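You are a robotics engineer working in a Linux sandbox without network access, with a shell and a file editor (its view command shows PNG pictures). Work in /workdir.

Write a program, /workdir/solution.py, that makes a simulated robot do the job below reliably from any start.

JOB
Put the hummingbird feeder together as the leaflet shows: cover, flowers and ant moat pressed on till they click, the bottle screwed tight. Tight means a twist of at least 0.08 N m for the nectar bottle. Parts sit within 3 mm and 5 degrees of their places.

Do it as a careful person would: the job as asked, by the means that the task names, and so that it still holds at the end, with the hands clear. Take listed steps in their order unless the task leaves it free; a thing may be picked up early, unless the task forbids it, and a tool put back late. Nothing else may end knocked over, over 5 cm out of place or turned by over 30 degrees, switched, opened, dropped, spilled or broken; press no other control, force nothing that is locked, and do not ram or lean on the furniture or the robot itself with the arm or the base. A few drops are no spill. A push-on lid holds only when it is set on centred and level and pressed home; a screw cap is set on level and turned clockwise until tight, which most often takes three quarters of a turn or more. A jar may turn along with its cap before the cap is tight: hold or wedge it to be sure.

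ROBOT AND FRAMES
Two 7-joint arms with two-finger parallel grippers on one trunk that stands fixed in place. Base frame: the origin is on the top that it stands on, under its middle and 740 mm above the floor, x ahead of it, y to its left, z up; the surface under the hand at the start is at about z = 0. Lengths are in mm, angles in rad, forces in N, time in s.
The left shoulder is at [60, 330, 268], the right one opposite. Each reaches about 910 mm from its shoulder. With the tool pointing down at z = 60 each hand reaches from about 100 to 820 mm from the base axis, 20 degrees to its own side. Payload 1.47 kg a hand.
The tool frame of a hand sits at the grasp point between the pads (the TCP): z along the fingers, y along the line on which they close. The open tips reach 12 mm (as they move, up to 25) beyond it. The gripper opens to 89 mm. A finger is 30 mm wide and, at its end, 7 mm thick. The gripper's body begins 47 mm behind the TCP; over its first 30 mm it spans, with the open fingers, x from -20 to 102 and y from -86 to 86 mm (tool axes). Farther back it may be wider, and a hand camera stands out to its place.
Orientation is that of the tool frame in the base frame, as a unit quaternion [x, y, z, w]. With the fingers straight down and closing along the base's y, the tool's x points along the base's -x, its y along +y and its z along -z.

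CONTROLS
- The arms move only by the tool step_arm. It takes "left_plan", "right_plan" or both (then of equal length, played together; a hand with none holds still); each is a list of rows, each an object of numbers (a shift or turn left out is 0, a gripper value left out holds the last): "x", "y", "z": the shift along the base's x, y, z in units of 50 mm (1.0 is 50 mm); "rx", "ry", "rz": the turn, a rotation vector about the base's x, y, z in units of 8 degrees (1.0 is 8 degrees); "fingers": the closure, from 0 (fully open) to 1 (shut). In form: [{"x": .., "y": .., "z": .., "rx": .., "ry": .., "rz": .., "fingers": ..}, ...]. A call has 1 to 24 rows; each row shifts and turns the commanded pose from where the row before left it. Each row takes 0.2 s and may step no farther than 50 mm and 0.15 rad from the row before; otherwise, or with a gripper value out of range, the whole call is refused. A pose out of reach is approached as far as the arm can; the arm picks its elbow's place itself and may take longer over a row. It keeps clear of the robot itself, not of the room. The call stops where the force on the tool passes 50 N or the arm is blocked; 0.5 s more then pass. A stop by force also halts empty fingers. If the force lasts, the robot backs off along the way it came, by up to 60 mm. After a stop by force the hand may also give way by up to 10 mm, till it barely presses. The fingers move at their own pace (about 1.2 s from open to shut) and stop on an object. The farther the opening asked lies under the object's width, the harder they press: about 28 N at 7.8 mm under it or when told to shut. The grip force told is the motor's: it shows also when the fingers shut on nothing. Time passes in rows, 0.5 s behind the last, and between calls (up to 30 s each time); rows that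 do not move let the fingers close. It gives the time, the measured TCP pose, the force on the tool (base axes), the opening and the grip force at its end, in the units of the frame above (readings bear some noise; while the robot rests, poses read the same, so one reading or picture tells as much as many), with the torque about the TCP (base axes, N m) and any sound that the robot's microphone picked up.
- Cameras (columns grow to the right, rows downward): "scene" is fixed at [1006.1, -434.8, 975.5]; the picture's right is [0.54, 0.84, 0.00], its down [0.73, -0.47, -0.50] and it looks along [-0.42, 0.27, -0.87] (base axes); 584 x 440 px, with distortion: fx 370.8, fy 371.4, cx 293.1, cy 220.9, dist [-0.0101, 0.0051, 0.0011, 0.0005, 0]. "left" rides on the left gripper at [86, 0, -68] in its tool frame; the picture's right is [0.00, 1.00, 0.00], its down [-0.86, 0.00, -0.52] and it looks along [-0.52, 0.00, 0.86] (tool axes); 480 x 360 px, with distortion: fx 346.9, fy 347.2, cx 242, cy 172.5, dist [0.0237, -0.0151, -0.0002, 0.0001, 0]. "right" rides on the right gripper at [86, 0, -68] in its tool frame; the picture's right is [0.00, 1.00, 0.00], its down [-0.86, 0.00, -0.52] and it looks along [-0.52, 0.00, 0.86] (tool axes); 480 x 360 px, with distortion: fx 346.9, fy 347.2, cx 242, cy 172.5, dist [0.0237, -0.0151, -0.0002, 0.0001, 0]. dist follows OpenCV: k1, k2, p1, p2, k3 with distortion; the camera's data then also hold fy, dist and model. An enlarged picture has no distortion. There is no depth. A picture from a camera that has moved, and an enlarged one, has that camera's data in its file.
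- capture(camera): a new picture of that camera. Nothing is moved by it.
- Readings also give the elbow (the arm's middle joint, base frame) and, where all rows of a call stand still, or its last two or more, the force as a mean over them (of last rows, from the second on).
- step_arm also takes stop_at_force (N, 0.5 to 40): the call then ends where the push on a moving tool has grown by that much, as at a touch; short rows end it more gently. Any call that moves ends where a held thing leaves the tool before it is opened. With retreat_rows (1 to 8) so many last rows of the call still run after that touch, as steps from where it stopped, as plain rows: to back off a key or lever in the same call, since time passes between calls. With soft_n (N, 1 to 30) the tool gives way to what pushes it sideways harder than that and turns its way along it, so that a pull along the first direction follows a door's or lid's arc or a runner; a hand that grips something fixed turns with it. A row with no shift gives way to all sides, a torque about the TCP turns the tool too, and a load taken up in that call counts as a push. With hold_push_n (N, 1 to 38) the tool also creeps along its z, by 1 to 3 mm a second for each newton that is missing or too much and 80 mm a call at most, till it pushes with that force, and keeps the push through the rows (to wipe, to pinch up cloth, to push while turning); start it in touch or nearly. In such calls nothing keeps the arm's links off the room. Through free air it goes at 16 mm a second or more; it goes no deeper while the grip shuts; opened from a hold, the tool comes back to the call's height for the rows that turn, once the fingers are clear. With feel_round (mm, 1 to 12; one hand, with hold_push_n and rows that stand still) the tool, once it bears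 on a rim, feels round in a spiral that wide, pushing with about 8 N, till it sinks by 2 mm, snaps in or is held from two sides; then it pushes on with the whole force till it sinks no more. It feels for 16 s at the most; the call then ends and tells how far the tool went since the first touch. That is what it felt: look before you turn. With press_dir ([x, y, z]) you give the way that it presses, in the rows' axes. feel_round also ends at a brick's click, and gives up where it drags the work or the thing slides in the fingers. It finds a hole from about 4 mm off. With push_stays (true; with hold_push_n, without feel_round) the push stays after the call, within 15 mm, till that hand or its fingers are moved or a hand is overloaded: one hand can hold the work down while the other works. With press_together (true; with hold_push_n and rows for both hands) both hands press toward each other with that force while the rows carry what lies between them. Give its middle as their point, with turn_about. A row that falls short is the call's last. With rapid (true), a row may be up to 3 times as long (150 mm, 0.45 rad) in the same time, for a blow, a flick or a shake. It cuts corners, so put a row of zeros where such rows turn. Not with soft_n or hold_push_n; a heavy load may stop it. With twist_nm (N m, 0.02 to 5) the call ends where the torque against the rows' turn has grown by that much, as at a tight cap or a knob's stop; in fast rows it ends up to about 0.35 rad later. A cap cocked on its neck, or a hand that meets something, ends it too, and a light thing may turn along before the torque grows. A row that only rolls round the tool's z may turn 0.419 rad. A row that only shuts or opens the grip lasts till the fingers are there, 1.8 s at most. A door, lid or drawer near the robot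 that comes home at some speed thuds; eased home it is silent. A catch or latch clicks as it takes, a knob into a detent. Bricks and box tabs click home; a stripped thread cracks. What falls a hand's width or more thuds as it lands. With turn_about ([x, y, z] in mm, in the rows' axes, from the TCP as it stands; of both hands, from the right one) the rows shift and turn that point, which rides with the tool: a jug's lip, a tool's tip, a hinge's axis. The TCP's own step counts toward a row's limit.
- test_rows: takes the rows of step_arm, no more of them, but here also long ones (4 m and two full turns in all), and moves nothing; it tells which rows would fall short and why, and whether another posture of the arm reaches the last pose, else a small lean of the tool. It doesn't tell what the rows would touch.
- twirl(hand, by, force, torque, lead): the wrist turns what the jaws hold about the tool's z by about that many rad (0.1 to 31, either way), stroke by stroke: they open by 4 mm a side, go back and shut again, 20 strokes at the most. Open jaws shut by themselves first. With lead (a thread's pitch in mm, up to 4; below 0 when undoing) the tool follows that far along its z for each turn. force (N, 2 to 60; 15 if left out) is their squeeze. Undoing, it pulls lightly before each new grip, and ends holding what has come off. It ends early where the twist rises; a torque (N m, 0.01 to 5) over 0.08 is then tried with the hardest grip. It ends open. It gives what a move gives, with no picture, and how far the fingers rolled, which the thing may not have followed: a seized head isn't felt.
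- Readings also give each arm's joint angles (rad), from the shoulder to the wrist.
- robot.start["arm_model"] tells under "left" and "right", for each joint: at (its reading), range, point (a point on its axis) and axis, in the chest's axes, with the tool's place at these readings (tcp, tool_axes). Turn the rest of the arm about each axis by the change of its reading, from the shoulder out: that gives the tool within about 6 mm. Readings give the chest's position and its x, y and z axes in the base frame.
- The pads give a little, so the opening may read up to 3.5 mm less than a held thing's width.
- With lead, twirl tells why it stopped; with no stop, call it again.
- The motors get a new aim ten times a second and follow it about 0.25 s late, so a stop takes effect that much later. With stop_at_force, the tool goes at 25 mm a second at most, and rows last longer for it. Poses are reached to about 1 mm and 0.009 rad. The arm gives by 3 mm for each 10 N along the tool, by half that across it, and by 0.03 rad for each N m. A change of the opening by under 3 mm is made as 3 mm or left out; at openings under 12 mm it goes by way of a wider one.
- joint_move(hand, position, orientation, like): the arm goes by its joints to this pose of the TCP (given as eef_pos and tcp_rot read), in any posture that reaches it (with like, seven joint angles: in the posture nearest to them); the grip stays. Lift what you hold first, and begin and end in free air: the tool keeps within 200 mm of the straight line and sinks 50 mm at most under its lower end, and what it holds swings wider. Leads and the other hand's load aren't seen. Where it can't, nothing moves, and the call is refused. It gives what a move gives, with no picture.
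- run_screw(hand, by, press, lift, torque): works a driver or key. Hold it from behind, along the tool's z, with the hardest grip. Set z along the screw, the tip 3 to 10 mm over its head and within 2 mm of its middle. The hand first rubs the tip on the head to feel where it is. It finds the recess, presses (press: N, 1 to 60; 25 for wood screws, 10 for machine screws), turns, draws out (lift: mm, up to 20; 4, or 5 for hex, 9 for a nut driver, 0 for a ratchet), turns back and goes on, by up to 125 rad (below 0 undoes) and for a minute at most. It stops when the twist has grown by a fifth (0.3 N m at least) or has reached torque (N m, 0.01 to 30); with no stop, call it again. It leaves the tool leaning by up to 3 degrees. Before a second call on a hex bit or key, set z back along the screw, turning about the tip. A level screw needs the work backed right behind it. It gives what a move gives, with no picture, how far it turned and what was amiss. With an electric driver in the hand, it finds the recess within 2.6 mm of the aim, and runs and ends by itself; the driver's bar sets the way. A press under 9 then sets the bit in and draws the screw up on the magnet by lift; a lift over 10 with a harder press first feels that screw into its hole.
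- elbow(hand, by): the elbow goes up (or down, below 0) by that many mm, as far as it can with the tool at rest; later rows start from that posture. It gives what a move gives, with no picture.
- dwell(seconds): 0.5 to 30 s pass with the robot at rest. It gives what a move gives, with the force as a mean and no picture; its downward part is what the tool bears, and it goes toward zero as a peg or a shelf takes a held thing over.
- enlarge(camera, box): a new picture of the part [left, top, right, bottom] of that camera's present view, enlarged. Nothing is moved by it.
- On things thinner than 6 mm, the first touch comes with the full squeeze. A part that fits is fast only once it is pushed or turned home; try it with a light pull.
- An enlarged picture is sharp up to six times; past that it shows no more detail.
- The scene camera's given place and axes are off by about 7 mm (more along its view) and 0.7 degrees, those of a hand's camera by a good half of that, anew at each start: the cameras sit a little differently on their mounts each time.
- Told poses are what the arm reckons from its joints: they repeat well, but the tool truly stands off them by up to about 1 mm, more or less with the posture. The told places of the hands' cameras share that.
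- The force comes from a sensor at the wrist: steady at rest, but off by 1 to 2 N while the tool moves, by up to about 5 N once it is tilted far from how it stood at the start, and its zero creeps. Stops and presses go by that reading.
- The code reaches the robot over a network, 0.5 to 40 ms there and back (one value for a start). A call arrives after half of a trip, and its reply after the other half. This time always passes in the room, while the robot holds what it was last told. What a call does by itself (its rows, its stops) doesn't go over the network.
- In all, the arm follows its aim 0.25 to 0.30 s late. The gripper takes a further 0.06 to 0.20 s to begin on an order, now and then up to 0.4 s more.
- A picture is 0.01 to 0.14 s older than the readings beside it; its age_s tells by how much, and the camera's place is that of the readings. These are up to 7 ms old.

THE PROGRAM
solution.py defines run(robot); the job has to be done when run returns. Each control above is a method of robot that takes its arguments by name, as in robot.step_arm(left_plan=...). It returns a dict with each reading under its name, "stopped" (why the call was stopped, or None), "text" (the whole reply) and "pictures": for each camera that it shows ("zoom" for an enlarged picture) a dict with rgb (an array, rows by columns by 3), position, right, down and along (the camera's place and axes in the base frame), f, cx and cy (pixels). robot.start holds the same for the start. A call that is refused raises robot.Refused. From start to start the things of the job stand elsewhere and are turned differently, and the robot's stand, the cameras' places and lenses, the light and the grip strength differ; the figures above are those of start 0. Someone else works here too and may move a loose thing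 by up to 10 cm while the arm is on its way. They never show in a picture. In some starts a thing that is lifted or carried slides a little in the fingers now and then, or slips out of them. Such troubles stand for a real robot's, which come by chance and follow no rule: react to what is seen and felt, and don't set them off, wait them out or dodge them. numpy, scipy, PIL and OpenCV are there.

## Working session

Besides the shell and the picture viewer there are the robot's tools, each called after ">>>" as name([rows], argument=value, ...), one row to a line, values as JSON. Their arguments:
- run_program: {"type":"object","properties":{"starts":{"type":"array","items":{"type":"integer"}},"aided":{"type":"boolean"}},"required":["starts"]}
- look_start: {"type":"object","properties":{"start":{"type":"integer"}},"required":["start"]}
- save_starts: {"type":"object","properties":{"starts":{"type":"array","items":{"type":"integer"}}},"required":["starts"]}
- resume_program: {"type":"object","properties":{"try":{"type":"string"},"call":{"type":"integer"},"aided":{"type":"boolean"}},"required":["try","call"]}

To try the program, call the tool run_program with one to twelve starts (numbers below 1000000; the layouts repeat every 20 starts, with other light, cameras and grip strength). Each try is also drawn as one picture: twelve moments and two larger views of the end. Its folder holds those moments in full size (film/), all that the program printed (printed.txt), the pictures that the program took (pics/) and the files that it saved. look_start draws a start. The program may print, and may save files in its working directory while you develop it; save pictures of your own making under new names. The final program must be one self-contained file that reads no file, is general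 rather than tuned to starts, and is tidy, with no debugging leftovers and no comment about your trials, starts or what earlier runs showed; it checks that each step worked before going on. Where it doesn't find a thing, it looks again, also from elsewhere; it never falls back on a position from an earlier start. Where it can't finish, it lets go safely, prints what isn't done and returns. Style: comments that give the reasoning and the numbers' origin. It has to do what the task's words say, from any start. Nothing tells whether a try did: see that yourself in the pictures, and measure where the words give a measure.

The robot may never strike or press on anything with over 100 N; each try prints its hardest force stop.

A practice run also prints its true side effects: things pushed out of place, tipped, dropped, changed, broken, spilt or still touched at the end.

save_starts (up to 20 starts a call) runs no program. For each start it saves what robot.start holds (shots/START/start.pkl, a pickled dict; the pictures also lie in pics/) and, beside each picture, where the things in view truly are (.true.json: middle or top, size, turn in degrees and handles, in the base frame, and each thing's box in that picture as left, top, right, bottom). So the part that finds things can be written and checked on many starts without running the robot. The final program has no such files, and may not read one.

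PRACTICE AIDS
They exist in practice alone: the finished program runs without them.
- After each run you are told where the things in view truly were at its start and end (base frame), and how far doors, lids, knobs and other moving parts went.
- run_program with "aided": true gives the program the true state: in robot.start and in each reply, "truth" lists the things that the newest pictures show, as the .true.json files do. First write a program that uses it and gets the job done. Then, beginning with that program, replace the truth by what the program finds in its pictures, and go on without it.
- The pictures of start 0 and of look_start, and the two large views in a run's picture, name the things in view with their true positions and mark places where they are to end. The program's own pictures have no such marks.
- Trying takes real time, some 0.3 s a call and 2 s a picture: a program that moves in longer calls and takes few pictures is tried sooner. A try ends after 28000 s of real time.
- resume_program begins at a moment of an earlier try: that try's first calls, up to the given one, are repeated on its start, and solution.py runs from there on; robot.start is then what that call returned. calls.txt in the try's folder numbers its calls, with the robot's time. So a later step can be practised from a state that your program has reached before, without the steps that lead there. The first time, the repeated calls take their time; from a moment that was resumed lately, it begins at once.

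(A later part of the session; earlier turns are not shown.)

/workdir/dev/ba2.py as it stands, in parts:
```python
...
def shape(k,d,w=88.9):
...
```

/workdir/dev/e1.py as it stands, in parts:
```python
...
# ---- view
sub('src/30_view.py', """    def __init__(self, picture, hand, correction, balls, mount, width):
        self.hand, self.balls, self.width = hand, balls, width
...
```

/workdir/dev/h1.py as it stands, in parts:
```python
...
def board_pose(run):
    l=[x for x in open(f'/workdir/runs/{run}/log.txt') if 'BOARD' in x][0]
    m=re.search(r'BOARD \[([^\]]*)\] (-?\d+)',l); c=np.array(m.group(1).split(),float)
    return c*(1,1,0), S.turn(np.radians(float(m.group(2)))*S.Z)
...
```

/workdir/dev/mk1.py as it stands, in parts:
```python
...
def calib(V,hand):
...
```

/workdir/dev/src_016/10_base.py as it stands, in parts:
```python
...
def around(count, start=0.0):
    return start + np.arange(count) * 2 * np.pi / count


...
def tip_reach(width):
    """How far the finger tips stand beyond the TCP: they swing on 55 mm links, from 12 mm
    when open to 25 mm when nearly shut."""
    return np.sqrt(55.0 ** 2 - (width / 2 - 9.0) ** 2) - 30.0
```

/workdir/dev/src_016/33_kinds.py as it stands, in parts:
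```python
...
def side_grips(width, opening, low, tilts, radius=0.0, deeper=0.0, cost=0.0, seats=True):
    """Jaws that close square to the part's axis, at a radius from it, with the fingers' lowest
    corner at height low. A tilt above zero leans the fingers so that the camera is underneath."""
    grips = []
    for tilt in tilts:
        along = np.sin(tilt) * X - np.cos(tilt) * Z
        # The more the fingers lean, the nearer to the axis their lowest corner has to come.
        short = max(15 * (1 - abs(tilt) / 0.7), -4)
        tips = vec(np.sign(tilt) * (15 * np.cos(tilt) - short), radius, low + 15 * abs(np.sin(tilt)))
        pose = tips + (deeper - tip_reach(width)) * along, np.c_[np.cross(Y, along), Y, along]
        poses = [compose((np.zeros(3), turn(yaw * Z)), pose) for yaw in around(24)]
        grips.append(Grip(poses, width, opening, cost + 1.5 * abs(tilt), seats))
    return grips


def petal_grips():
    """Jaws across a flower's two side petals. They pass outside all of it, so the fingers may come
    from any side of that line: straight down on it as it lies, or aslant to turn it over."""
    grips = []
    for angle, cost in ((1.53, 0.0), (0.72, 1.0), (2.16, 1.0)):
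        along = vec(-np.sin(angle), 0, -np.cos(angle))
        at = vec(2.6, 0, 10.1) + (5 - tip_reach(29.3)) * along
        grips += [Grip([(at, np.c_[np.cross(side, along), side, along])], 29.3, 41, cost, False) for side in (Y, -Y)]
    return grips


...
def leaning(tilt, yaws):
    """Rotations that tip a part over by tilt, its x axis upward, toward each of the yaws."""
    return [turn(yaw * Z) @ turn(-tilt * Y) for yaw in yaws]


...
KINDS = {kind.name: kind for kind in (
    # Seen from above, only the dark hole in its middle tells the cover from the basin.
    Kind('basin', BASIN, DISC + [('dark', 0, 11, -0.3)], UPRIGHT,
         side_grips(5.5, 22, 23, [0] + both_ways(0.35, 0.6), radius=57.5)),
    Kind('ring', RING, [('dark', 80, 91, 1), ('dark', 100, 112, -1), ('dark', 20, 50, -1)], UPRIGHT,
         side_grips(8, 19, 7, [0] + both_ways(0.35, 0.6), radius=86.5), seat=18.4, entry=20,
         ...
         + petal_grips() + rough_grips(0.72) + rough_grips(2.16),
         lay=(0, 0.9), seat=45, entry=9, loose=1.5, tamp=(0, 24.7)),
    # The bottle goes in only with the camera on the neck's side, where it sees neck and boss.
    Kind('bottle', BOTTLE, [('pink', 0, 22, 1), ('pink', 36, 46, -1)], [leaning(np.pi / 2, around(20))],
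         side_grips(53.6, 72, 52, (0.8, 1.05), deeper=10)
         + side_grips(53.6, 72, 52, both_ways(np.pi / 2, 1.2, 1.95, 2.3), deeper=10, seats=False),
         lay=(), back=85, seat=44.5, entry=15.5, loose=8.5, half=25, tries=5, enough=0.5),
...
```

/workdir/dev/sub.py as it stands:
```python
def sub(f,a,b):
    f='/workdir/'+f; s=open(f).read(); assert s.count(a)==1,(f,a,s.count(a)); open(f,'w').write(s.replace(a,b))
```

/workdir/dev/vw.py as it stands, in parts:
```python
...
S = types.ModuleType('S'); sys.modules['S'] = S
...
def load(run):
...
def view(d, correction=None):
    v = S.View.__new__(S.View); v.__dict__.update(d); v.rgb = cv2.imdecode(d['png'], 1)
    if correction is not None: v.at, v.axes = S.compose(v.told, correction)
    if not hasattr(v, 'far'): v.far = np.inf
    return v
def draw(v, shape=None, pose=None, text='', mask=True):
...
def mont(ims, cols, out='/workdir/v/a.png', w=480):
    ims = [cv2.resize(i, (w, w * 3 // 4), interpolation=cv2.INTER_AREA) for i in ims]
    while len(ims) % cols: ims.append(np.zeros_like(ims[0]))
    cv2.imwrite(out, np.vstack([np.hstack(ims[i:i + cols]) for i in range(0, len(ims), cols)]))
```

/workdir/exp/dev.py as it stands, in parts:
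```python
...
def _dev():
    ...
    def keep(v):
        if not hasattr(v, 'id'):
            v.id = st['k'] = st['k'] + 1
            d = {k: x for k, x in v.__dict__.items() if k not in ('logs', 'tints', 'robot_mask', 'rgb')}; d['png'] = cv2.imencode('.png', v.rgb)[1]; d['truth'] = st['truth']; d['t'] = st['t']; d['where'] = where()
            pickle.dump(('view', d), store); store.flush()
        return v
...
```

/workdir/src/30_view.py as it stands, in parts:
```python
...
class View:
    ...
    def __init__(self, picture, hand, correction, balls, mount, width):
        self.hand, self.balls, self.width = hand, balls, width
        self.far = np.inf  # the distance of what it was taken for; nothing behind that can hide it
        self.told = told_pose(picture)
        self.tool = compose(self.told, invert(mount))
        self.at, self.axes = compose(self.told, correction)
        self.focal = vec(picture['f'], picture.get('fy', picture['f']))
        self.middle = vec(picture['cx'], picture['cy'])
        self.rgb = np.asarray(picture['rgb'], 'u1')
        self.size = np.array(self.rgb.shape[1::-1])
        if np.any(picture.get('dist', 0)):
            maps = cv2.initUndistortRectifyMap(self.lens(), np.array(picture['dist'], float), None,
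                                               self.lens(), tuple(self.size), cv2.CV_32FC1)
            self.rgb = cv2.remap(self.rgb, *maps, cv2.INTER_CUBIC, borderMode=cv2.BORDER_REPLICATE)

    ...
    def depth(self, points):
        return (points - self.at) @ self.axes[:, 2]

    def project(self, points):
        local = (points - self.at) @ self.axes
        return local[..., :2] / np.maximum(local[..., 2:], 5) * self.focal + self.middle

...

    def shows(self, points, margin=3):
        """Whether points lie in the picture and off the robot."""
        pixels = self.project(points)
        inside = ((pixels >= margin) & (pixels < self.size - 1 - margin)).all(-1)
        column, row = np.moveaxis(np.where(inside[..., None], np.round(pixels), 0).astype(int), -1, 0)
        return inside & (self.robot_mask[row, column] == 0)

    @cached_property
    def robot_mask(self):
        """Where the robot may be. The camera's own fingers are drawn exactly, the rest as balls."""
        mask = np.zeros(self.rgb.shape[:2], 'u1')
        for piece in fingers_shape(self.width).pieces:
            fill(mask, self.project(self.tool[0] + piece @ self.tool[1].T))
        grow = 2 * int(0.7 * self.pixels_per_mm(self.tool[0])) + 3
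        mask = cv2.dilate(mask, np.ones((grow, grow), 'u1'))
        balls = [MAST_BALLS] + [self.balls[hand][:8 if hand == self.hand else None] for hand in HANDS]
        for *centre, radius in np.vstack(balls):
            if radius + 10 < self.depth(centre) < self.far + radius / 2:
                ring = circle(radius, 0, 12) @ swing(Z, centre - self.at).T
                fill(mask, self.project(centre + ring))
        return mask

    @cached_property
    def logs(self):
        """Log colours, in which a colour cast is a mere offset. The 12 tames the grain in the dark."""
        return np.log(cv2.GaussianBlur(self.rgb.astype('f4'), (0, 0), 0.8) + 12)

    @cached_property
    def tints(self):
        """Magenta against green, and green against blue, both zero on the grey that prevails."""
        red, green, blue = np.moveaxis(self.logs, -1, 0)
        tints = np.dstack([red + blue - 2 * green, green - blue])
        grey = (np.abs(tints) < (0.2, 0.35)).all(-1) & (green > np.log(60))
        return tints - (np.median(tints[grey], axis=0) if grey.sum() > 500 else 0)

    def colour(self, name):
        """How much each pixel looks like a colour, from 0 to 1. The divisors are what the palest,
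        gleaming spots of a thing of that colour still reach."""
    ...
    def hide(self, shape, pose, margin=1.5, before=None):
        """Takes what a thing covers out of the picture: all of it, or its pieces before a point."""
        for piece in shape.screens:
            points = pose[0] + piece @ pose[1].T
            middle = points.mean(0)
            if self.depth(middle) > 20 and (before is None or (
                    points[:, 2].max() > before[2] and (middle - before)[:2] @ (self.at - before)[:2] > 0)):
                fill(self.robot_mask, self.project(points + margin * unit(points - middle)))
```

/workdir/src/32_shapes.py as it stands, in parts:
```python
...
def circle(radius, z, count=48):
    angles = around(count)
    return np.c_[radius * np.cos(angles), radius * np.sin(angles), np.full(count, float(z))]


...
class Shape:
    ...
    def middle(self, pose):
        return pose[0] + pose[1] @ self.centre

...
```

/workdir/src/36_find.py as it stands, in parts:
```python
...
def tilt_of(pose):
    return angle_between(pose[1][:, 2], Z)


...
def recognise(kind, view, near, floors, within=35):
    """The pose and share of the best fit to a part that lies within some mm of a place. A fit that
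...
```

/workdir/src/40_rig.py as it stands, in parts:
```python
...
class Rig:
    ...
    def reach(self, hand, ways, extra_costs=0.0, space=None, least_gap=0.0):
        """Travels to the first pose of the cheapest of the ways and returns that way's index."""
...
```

```bash
cd /workdir; for s in 5 7; do echo == $s; n=$(grep -n "PLAN bottle" runs/016_start$s/log.txt | head -1 | cut -d: -f1); sed -n "$((n-1)),$((n+34))p" runs/016_start$s/log.txt | cut -c1-175; done; echo == 2; grep -E "SEE|SPOT|PRINT|HAND|PLAN|calib" runs/016_start2/log.txt | cut -c1-140 | sed -n '1,4p;14,30p'
```

```text
== 5
221.0 SEE identify bottle v59 [364.6 421.3  27.4] tilt 90.5 low 0.0 share 0.92 err [-0.4  0.3  0.4] tilt 90 
221.0 PLAN bottle ('left', 'grip 0', array([189.4, 150.1,  44.5]), 0.0, True) cpu 0.1
223.0   #199 fingers<pick<bring l [363.3 407.7 164.6] tilt 16 F [-0.1  0.4 -0.4] Tz -0.01 w 71.6 q7 -2.15   
224.4   #200 leg<reach<pick l [365.5 349.6  83.6] tilt 45 F [ 0.   0.6 -1.4] Tz 0.0 w 71.6 q7 -2.58   
224.4 SEE confirm bottle v60 [364.6 421.1  27.4] tilt 91.4 low -0.6 share 0.80 err [-0.4  0.1  0.4] tilt 90 
225.3   #202 line<pick<bring l [364.8 357.8  75.7] tilt 45 F [-0.5  0.1 -0.7] Tz -0.03 w 71.6 q7 -2.62   
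229.4   #203 feel<pick<bring l [365.6 408.3  25. ] tilt 45 F [ 0.4 -0.3  0.5] Tz 0.04 w 71.6 q7 -2.73  STOP stopped in row 3 (left hand): the force on the tool changed by as m
231.1   #204 fingers<pick<bring l [366.3 407.1  26.4] tilt 46 F [-0.9 -0.4  5.9] Tz 0.03 w 53.6 q7 -2.73   
232.2   #205 line<lift<pick l [364.7 408.2  79.9] tilt 46 F [ 0.4  0.3 -1.2] Tz 0.04 w 53.6 q7 -2.56   
232.2 HAND bottle v61 d [0.5 0.  1. ] [ 0.  -0.6 -0. ] shares ['0.50', '0.52'] err [ 0.8 -5.8  2.9] tilt 90
235.6   #207 leg<reach<carry l [185.7 148.8 197.3] tilt 45 F [ 0.1  1.1 -0.2] Tz 0.08 w 53.6 q7 -0.59   
236.4   #208 leg<reach<carry l [186.  148.7 156.6] tilt 45 F [-0.2  0.6  0. ] Tz 0.07 w 53.6 q7 -0.53   
236.4 HAND bottle v62 d [ 0.9 -0.2 -0.7] [-0.5  0.3  1.4] shares ['0.51', '0.60'] err [5.9 2.7 3.9] tilt 1
236.4 SEE track cover v63 [192.2 150.5  45.1] tilt 0.2 low 29.9 share 1.00 err [2.2 0.5 0.1] tilt 0 
237.4   #211 line<insert<bring l [188.  147.8 145.6] tilt 45 F [-0.3  0.6 -0.5] Tz 0.07 w 53.6 q7 -0.54   
238.2   #212 line<insert<bring l [187.5 148.9 137.3] tilt 45 F [-0.3  0.3 -0.2] Tz 0.03 w 53.6 q7 -0.52   
239.1   #213 feel<insert<bring l [188.2 148.  136.3] tilt 45 F [0.2 0.4 0.7] Tz 0.04 w 53.6 q7 -0.52  STOP stopped in row 1 (left hand): the force on the tool changed by as mu
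239.9   #214 line<insert<bring l [187.  148.6 157.1] tilt 46 F [-0.2  1.  -0.7] Tz 0.1 w 53.6 q7 -0.55   
239.9 HAND bottle v64 d [-0.  -0.2 -0.1] [-0.  -0.1  0.3] shares ['0.60', '0.59'] err [5.8 3.  3.4] tilt 2
239.9 SEE track cover v65 [192.4 150.5  45.1] tilt 0.1 low 29.9 share 1.00 err [2.4 0.5 0.1] tilt 0 
240.8   #217 line<insert<bring l [188.6 147.7 145.1] tilt 46 F [-0.8  0.5 -0.1] Tz 0.06 w 53.6 q7 -0.53   
241.6   #218 line<insert<bring l [187.7 148.3 136.7] tilt 45 F [-0.1  1.1 -0.3] Tz 0.11 w 53.6 q7 -0.53   
242.8   #219 feel<insert<bring l [187.8 148.7 129.6] tilt 45 F [-1.2  1.6  2.9] Tz 0.11 w 53.6 q7 -0.51  STOP stopped in row 1 (left hand): the force on the tool changed by as
243.6   #220 line<insert<bring l [188.2 147.4 157.1] tilt 45 F [-0.3  0.5 -2.1] Tz 0.05 w 53.6 q7 -0.56   
243.6 HAND bottle v66 d [-1.1 -0.3 -2.2] [ 0.1 -5.4 -0.5] shares ['0.44', '0.54'] err [5.6 2.9 5.9] tilt 1
243.6 SEE track cover v67 [193.4 154.4  45. ] tilt 0.0 low 30.0 share 0.33 err [  5.4   5.4 -28. ] tilt 1 LOW
246.0   #223 leg<reach<park l [190.5 494.5 557.9] tilt 0 F [ 0.1 -0.2 -2.3] Tz 0.0 w 53.6 q7 -0.16   
249.2   #224 leg<reach<aim r [224.4 150.8 180.2] tilt 2 F [0.  0.  0.5] Tz 0.01 w 49.9 q7 1.28   
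249.2 SEE identify cover v68 [182.3 152.8  45. ] tilt 0.0 low 30.0 share 0.04 err [ -38.7 -393.2 -454. ] tilt 45 LOW
250.7   #226 leg<reach<aim r [234.2 150.6 297.5] tilt 16 F [0.1 0.4 0.2] Tz -0.01 w 49.9 q7 1.43   
250.7 SPOT cover None v69
250.7 leaflet [[584.0, 420.0, 0.0], [491.0, -5.0, 0.0], [648.0, -40.0, 280.0], [741.0, 385.0, 280.0]] tall 292
252.9   #228 leg<reach<aim r [192.2  35.5 277.1] tilt 1 F [ 0.1 -0.1  0.1] Tz 0.01 w 49.9 q7 2.66   
252.9 SPOT cover None v70
252.9 leaflet [[584.0, 420.0, 0.0], [491.0, -5.0, 0.0], [648.0, -40.0, 280.0], [741.0, 385.0, 280.0]] tall 292
253.8   #230 leg<reach<aim r [192.3  36.  277.3] tilt 1 F [0.1 0.1 0.1] Tz 0.0 w 49.9 q7 2.66   
== 7
594.9 SEE identify bottle v155 [111.8 756.3  31.2] tilt 90.2 low 4.0 share 0.73 err [-4.2 -6.7  4.2] tilt 90 
594.9 PLAN bottle ('left', 'grip 0', array([254.3, 244.2,  44.5]), 0.0, True) cpu 0.1
596.6   #487 fingers<pick<bring l [109.7 690.2 148.7] tilt 13 F [-0.3  0.3  0.1] Tz -0.03 w 72.0 q7 -2.74   
600.6   #488 leg<reach<pick l [130.2 688.2  88.6] tilt 44 F [-1.6  0.7  0.5] Tz -0.19 w 72.0 q7 -2.57   
600.6 SEE confirm bottle v156 [111.4 760.5  28.1] tilt 91.5 low 0.1 share 0.19 err [-4.6 -2.5  1.1] tilt 90 LOW
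600.6 PRINT the bottle: the bottle is no longer as it was
604.0   #490 leg<reach<aim l [129.1 688.4 307.9] tilt 44 F [-1.8  0.4  0.2] Tz -0.22 w 72.0 q7 -0.45   
607.2   #491 leg<reach<aim l [ 54.6 657.8 276.9] tilt 1 F [0.2 0.3 0. ] Tz -0.02 w 72.0 q7 -2.62   
607.2 SPOT bottle [113.8 758.3  27. ] v157
607.2 leaflet [[533.0, 412.0, 0.0], [425.0, -5.0, 0.0], [571.0, -43.0, 290.0], [679.0, 374.0, 290.0]] tall 242
609.6   #493 leg<reach<aim l [115.1 759.9 164.1] tilt 16 F [0.6 0.7 0.2] Tz -0.02 w 72.0 q7 -2.43   
609.6 SEE identify bottle v158 [111.2 765.   27.1] tilt 90.3 low -0.1 share 0.67 err [-4.8  2.   0.1] tilt 90 
609.6 PLAN bottle ('left', 'grip 0', array([254.3, 244.2,  44.5]), 0.0, True) cpu 0.1
610.7   #495 fingers<pick<bring l [115.1 759.9 164.1] tilt 16 F [0.6 0.6 0. ] Tz -0.02 w 72.0 q7 -2.43   
613.6   #496 leg<reach<pick l [129.3 696.   84.1] tilt 45 F [-1.7  0.6  0.4] Tz -0.2 w 72.0 q7 -2.49   
613.6 SEE confirm bottle v159 [111.1 765.2  27.4] tilt 90.8 low -0.1 share 0.15 err [-4.9  2.2  0.4] tilt 90 LOW
613.6 PRINT the bottle: the bottle is no longer as it was
616.7   #498 leg<reach<aim l [ -7.1 741.4 323.1] tilt 44 F [-0.8  1.5  0.1] Tz 0.01 w 72.0 q7 -2.28   
618.4   #499 leg<reach<aim l [ 54.6 666.6 277.8] tilt 1 F [ 0.4  0.1 -0.4] Tz -0.01 w 72.0 q7 -2.61   
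618.4 SPOT bottle [113.2 755.   27. ] v160
618.4 leaflet [[533.0, 412.0, 0.0], [425.0, -5.0, 0.0], [571.0, -43.0, 290.0], [679.0, 374.0, 290.0]] tall 242
621.5   #501 leg<reach<aim l [ 97.5 782.9 160.3] tilt 1 F [ 0.4  0.1 -0.1] Tz -0.01 w 72.0 q7 -0.62   
621.5 SEE identify bottle v161 [117.4 764.8  27.3] tilt 89.0 low -0.1 share 0.70 err [1.4 1.8 0.3] tilt 90 
621.5 PLAN bottle ('left', 'grip 0', array([254.3, 244.2,  44.5]), 0.0, True) cpu 0.1
622.7   #503 fingers<pick<bring l [ 97.5 782.7 160.6] tilt 1 F [0.3 0.2 0.1] Tz -0.01 w 72.0 q7 -0.62   
625.7   #504 leg<reach<pick l [135.1 697.7  85.6] tilt 43 F [-1.4  0.4  0.5] Tz -0.18 w 72.0 q7 -2.46   
625.7 SEE confirm bottle v162 [118.  764.6  27.6] tilt 88.0 low -0.1 share 0.41 err [2.  1.6 0.6] tilt 90 LOW
625.7 PRINT the bottle: the bottle is no longer as it was
627.9   #506 leg<reach<aim l [  0.4 746.9 256.9] tilt 44 F [-0.9  1.3  0.4] Tz -0.03 w 72.0 q7 -2.43   
629.7   #507 leg<reach<aim l [ 60.7 666.5 277.9] tilt 1 F [0.4 0.3 0. ] Tz -0.01 w 72.0 q7 -2.64   
629.7 SPOT bottle None v163
629.7 leaflet [[533.0, 412.0, 0.0], [425.0, -5.0, 0.0], [571.0, -43.0, 290.0], [679.0, 374.0, 290.0]] tall 242
632.1   #509 leg<reach<aim l [ 81.2 785.9 297.2] tilt 16 F [0.1 0.5 0.3] Tz -0.02 w 72.0 q7 -1.32   
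632.1 SPOT bottle None v164
632.1 leaflet [[533.0, 412.0, 0.0], [425.0, -5.0, 0.0], [571.0, -43.0, 290.0], [679.0, 374.0, 290.0]] tall 242
636.4   #511 leg<reach<aim l [215.8 708.1 277.1] tilt 1 F [0.4 0.2 0.1] Tz -0.01 w 72.0 q7 1.72   
== 2
  7.2 calib left [-1.4 -4.  -1.7] 0.92
 22.0 calib right [0.1 0.7 2.7] 0.46
 30.1 calib right [-0.1  0.7  3.2] 0.46
 33.2 calib right [-0.   0.5  3.4] 0.60
 34.6 SPOT flower [170.   70.   12.3] v26
 41.7 SEE identify basin v27 [196.9 199.   23.7] tilt 1.0 low 3.7 share 0.85 err [2.9 4.  3.7] tilt 0 
 41.7 PLAN basin ('right', 'grip 0', array([220., -60.,   0.]), 0.0, False) cpu 0.1
 44.9 SEE confirm basin v28 [197.2 199.   24.1] tilt 0.8 low 4.1 share 0.84 err [3.2 4.  4.1] tilt 0 
 50.6 PRINT the ring: the fingers missed the basin
 56.4 SEE identify basin v29 [226.2 252.2  19.2] tilt 0.0 low -0.0 share 0.08 err [ -7.8 -26.8  -0.8] tilt 0 LOW
 57.9 SPOT basin [239.2 265.   19.2] v30
 62.4 SEE identify basin v31 [229.8 281.7  25.3] tilt 1.1 low 5.2 share 0.76 err [-4.2  2.7  5.3] tilt 0 
 62.4 PLAN basin ('right', 'grip 1', array([220., -60.,   0.]), 0.0, False) cpu 0.2
 66.1 SEE confirm basin v32 [225.6 281.7  19.2] tilt 0.0 low -0.0 share 0.16 err [-8.4  2.7 -0.8] tilt 0 LOW
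 66.1 PRINT the ring: the basin is no longer as it was
 68.2 SPOT basin [235.8 283.7  19.2] v33
 69.6 SEE identify basin v34 [237.4 282.6  23.2] tilt 1.3 low 2.9 share 0.83 err [3.4 3.6 3.2] tilt 0 
 69.6 PLAN basin ('right', 'grip 1', array([220., -60.,   0.]), 0.0, False) cpu 0.2
 71.9 SEE confirm basin v35 [237.4 282.6  22.8] tilt 1.7 low 2.2 share 0.51 err [3.4 3.6 2.8] tilt 0 LOW
 71.9 PRINT the ring: the basin is no longer as it was
 73.5 SPOT basin [235.4 284.6  19.2] v36
```

```bash
cd /workdir/dev; cat > e2.py <<'E'
from sub import sub
# ---- colour
sub('src/30_view.py', '''    @cached_property
    def tints(self):
        """Magenta against green, and green against blue, both zero on the grey that prevails."""
        red, green, blue = np.moveaxis(self.logs, -1, 0)
        tints = np.dstack([red + blue - 2 * green, green - blue])
        grey = (np.abs(tints) < (0.2, 0.35)).all(-1) & (green > np.log(60))
        return tints - (np.median(tints[grey], axis=0) if grey.sum() > 500 else 0)

    def colour(self, name):
        """How much each pixel looks like a colour, from 0 to 1. The divisors are what the palest,
        gleaming spots of a thing of that colour still reach."""
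        magenta, yellow = np.moveaxis(self.tints, -1, 0)
        light = self.logs.max(-1)
        dark = np.percentile(light, 80) - light
        return np.clip({
            'dark': lambda: dark / 3,
            'red': lambda: magenta / 0.6,
            'yellow': lambda: (np.minimum(-magenta, yellow) - 0.1) / 0.45,
            'pink': lambda: magenta / 0.12 * (magenta < 0.7) * (yellow > -0.2) * (dark < 1),
            'wood': lambda: (magenta + 2 * yellow - 0.1) / 0.3 * (magenta < 0.1),
            'grey': lambda: (np.abs(magenta) < 0.12) * (np.abs(yellow) < 0.2) * 1.0,
        }[name](), 0, 1).astype('f4')
''', '''    def tints(self, logs):
        """Magenta against green, and green against blue, both zero on the grey that prevails."""
        mix = np.array([[1, 0], [-2, 1], [1, -1]], 'f4')
        grey = (np.abs(self.logs @ mix) < (0.2, 0.35)).all(-1) & (self.logs[..., 1] > np.log(60))
        tints = logs @ mix
        return np.moveaxis(tints - (np.median(tints[grey], axis=0) if grey.sum() > 500 else 0), -1, 0)

    def yellowness(self):
        """Strong light bleaches yellow to the tint of wood. So the camera's squeeze of the
        highlights is undone, and brightness counts too, by weights that part the two best."""
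        logs = self.logs - np.log(277 - np.exp(self.logs))
        magenta, yellow = self.tints(logs)
        return np.minimum(1.2 * yellow - 1.05 * magenta + 0.7 * logs[..., 1] - 1.3, 2 * yellow - 0.3)

    def colour(self, name):
        """How much each pixel looks like a colour, from 0 to 1. The divisors are what the palest,
        gleaming spots of a thing of that colour still reach."""
        if name not in self.colours:
            magenta, yellow = self.tints(self.logs)
            light = self.logs.max(-1)
            dark = np.percentile(light, 80) - light
            self.colours[name] = np.clip({
                'dark': lambda: dark / 3,
                'red': lambda: magenta / 0.6,
                'yellow': self.yellowness,
                'pink': lambda: magenta / 0.12 * (magenta < 0.7) * (yellow > -0.2) * (dark < 1),
                'wood': lambda: (magenta + 2 * yellow - 0.1) / 0.3 * (magenta < 0.1),
                'grey': lambda: (np.abs(magenta) < 0.12) * (np.abs(yellow) < 0.2) * 1.0,
            }[name](), 0, 1).astype('f4')
        return self.colours[name]
''')
sub('src/30_view.py', "self.hand, self.balls, self.width = hand, balls, width", "self.hand, self.balls, self.width, self.colours = hand, balls, width, {}")
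sub('src/30_view.py', "points[:, 2].max() > before[2] and", "points[:, 2].max() > before[2] + 3 and")
sub('dev/vw.py', "    if not hasattr(v, 'far')", "    v.colours = {}\n    if not hasattr(v, 'far')")
sub('exp/dev.py', "('logs', 'tints', 'robot_mask', 'rgb')", "('logs', 'colours', 'robot_mask', 'rgb')")
# ---- kinds
sub('src/33_kinds.py', "15 * np.cos(tilt) - short", "15 * abs(np.cos(tilt)) - short")
sub('src/33_kinds.py', "(0.8, 1.05), deeper=10)", "(0.8, 1.05), deeper=3)")
sub('src/33_kinds.py', "deeper=10, seats=False", "deeper=3, seats=False")
sub('src/33_kinds.py', "(5 - tip_reach(29.3))", "(4.5 - tip_reach(29.3))")
sub('src/33_kinds.py', "lay=(0, 0.9), seat=45, entry=9, loose=1.5, tamp=(0, 24.7))", "lay=(0, 0.9), seat=45, entry=9, loose=1.5, tamp=(0, 24.7), enough=0.65)")
sub('src/33_kinds.py', "[leaning(np.pi / 2, around(20))],", "\n         [leaning(np.pi / 2 + lean, around(20)) for lean in (0, 0.2, -0.2)],")
E
python3 e2.py; time python3 h1.py identify,confirm flower,bottle 016_start{0,1,2,3,4,6,7}
```

```text
016_start0 40 confirm flower [ -60.84 -280.81    1.35] tilt 0/124 share 0.00
016_start0 52 identify bottle [-3.01 22.04  5.7 ] tilt 101/78 share 0.86
016_start0 67 confirm flower [-0.63 -1.38 -2.74] tilt 127/124 share 0.74
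016_start1 39 confirm flower [-0.66  0.6  -0.63] tilt 0/0 share 0.31
016_start1 58 confirm flower [-0.51 -0.38 -0.62] tilt 0/0 share 0.36
016_start3 56 confirm flower [-0.03  0.24 -0.67] tilt 0/0 share 0.72
016_start7 132 identify flower [-46.02  -0.29   1.36] tilt 0/124 share 1.00
016_start7 133 confirm flower [-46.98  -0.44   1.31] tilt 0/124 share 0.99
bottle 21 bad 1 rms [0.72 0.89 0.41] share [0.84 0.88 0.91] cpu 0.67
flower 119 bad 7 rms [0.73 0.57 0.58] share [0.83 0.9  0.98] cpu 0.60
real	0m58.217s
user	1m27.283s
sys	0m0.409s
```

View /workdir/v/a.png

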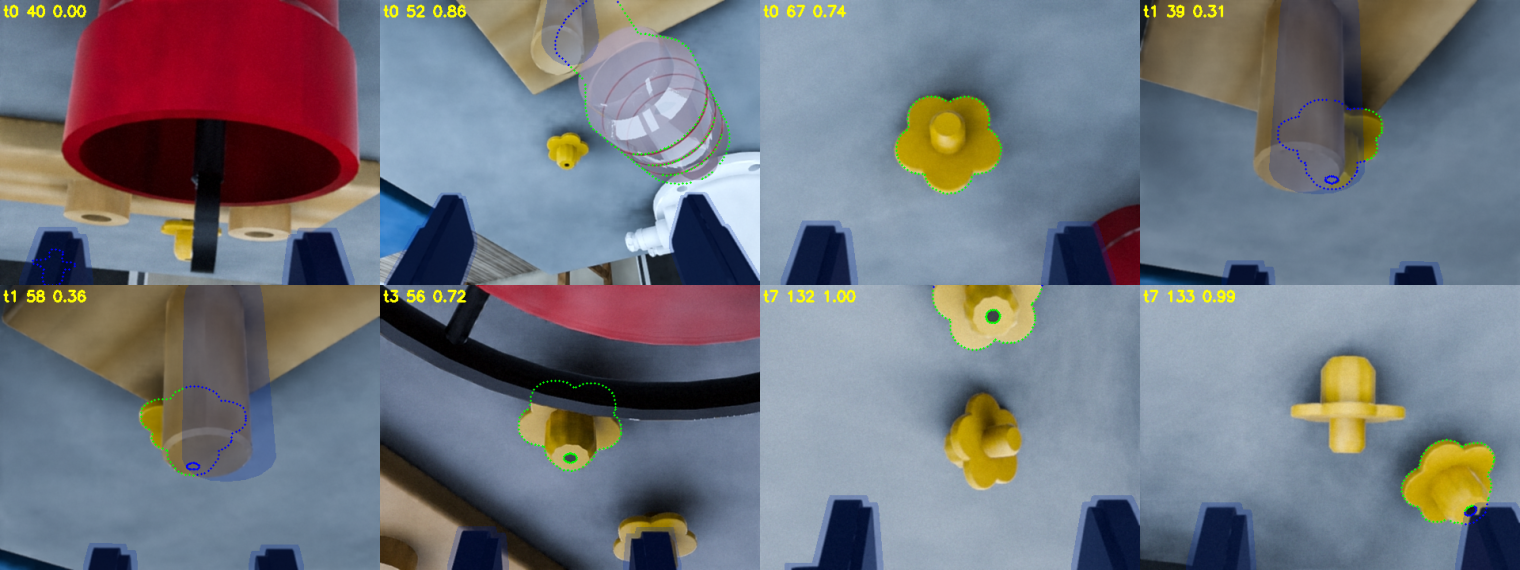

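```bash
cd /workdir/dev; cat > g5.py <<'E'
from vw import *
from h1 import board_pose
run='016_start0'; V,F=load(run); C=pickle.load(open(f'/workdir/runs/{run}/calib.pkl','rb')); B=board_pose(run); ims=[]
for f in F:
    if f['name'] in('identify_bottle','confirm_bottle'):
        d=V[f['id']]; v=view(d,C[d['hand']]); t=[t for t in d['truth'] if 'bottle' in t['name']][0]; c=np.array(t['centre']); print(f['id'],t)
        v.far=v.depth(c); v.hide(S.BOARD,B,before=c); k=S.KINDS['bottle']
        pose,share=S.recognise(k,v,c,lambda p:[0.]); print(k.shape.middle(pose)-c,np.degrees(S.tilt_of(pose)),share,pose[1][:,2])
        im=draw(v,k.shape,pose,'%d %.2f'%(f['id'],share)); cv2.circle(im,tuple(v.project(c).astype(int).tolist()),3,(0,0,0),-1); ims+=[draw(v,mask=False),im]
mont(ims[:6],2,w=700)
E
python3 g5.py
```

```text
52 {'name': 'nectar bottle', 'centre': [43.0, -188.0, 29.0], 'size': [54.0, 54.0, 120.0], 'yaw': -134.0, 'tilt': 78, 'foot_top_z': [-16.0, 75.0]}
[-3.02 22.03  5.7 ] 101.48458690822198 0.866162144860556 [ 0.13 -0.97 -0.2 ]
96 {'name': 'nectar bottle', 'centre': [43.0, -188.0, 29.0], 'size': [54.0, 54.0, 120.0], 'yaw': -134.0, 'tilt': 78, 'foot_top_z': [-16.0, 75.0]}
[1.23 1.03 1.26] 78.53479082431096 0.9139575049990699 [-0.14  0.97  0.2 ]
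97 {'name': 'nectar bottle', 'centre': [43.0, -189.0, 29.0], 'size': [54.0, 54.0, 120.0], 'yaw': -134.0, 'tilt': 78, 'foot_top_z': [-16.0, 74.0]}
[-0.25  0.54  1.27] 78.53990120641122 0.917324880535683 [-0.14  0.97  0.2 ]
99 {'name': 'nectar bottle', 'centre': [43.0, -189.0, 29.0], 'size': [54.0, 54.0, 120.0], 'yaw': -134.0, 'tilt': 78, 'foot_top_z': [-16.0, 74.0]}
[0.53 1.21 1.25] 78.53387009967287 0.9196323149385508 [-0.15  0.97  0.2 ]
100 {'name': 'nectar bottle', 'centre': [-48.0, -193.0, 27.0], 'size': [54.0, 54.0, 120.0], 'yaw': -1.0, 'tilt': 90, 'foot_top_z': [-11.0, 65.0]}
[7.92 0.03 0.04] 90.0108085671615 0.9539150424770542 [ 0.02  1.   -0.  ]
102 {'name': 'nectar bottle', 'centre': [-218.0, -190.0, 27.0], 'size': [54.0, 54.0, 120.0], 'yaw': 0.0, 'tilt': 90, 'foot_top_z': [-11.0, 65.0]}
[ 0.83  0.77 -0.02] 90.02655676803877 0.9788307675047417 [ 0.  1. -0.]
103 {'name': 'nectar bottle', 'centre': [-218.0, -190.0, 27.0], 'size': [54.0, 54.0, 120.0], 'yaw': 0.0, 'tilt': 90, 'foot_top_z': [-11.0, 65.0]}
[-0.29 -1.17  0.15] 90.03781253706879 0.9531706891741072 [ 0.01  1.   -0.  ]
105 {'name': 'nectar bottle', 'centre': [342.0, 104.0, 27.0], 'size': [54.0, 54.0, 120.0], 'yaw': 157.0, 'tilt': 90, 'foot_top_z': [-11.0, 65.0]}
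[0.43 0.99 0.09] 90.0203010560038 0.9662557483392921 [-0.39 -0.92 -0.  ]
106 {'name': 'nectar bottle', 'centre': [342.0, 104.0, 27.0], 'size': [54.0, 54.0, 120.0], 'yaw': 157.0, 'tilt': 90, 'foot_top_z': [-11.0, 65.0]}
[1.35 1.37 0.04] 90.02010073405803 0.9601921125643516 [-0.39 -0.92 -0.  ]
107 {'name': 'nectar bottle', 'centre': [340.0, 107.0, 27.0], 'size': [54.0, 54.0, 120.0], 'yaw': 157.0, 'tilt': 90, 'foot_top_z': [-11.0, 64.0]}
[-0.6  -0.6  -0.07] 89.99778646858985 0.93924585243181 [-0.4  -0.92  0.  ]
108 {'name': 'nectar bottle', 'centre': [340.0, 107.0, 27.0], 'size': [54.0, 54.0, 120.0], 'yaw': 157.0, 'tilt': 90, 'foot_top_z': [-11.0, 64.0]}
[ 1.05  0.52 -0.03] 90.00217495523074 0.9675196329752604 [-0.4  -0.92 -0.  ]
```

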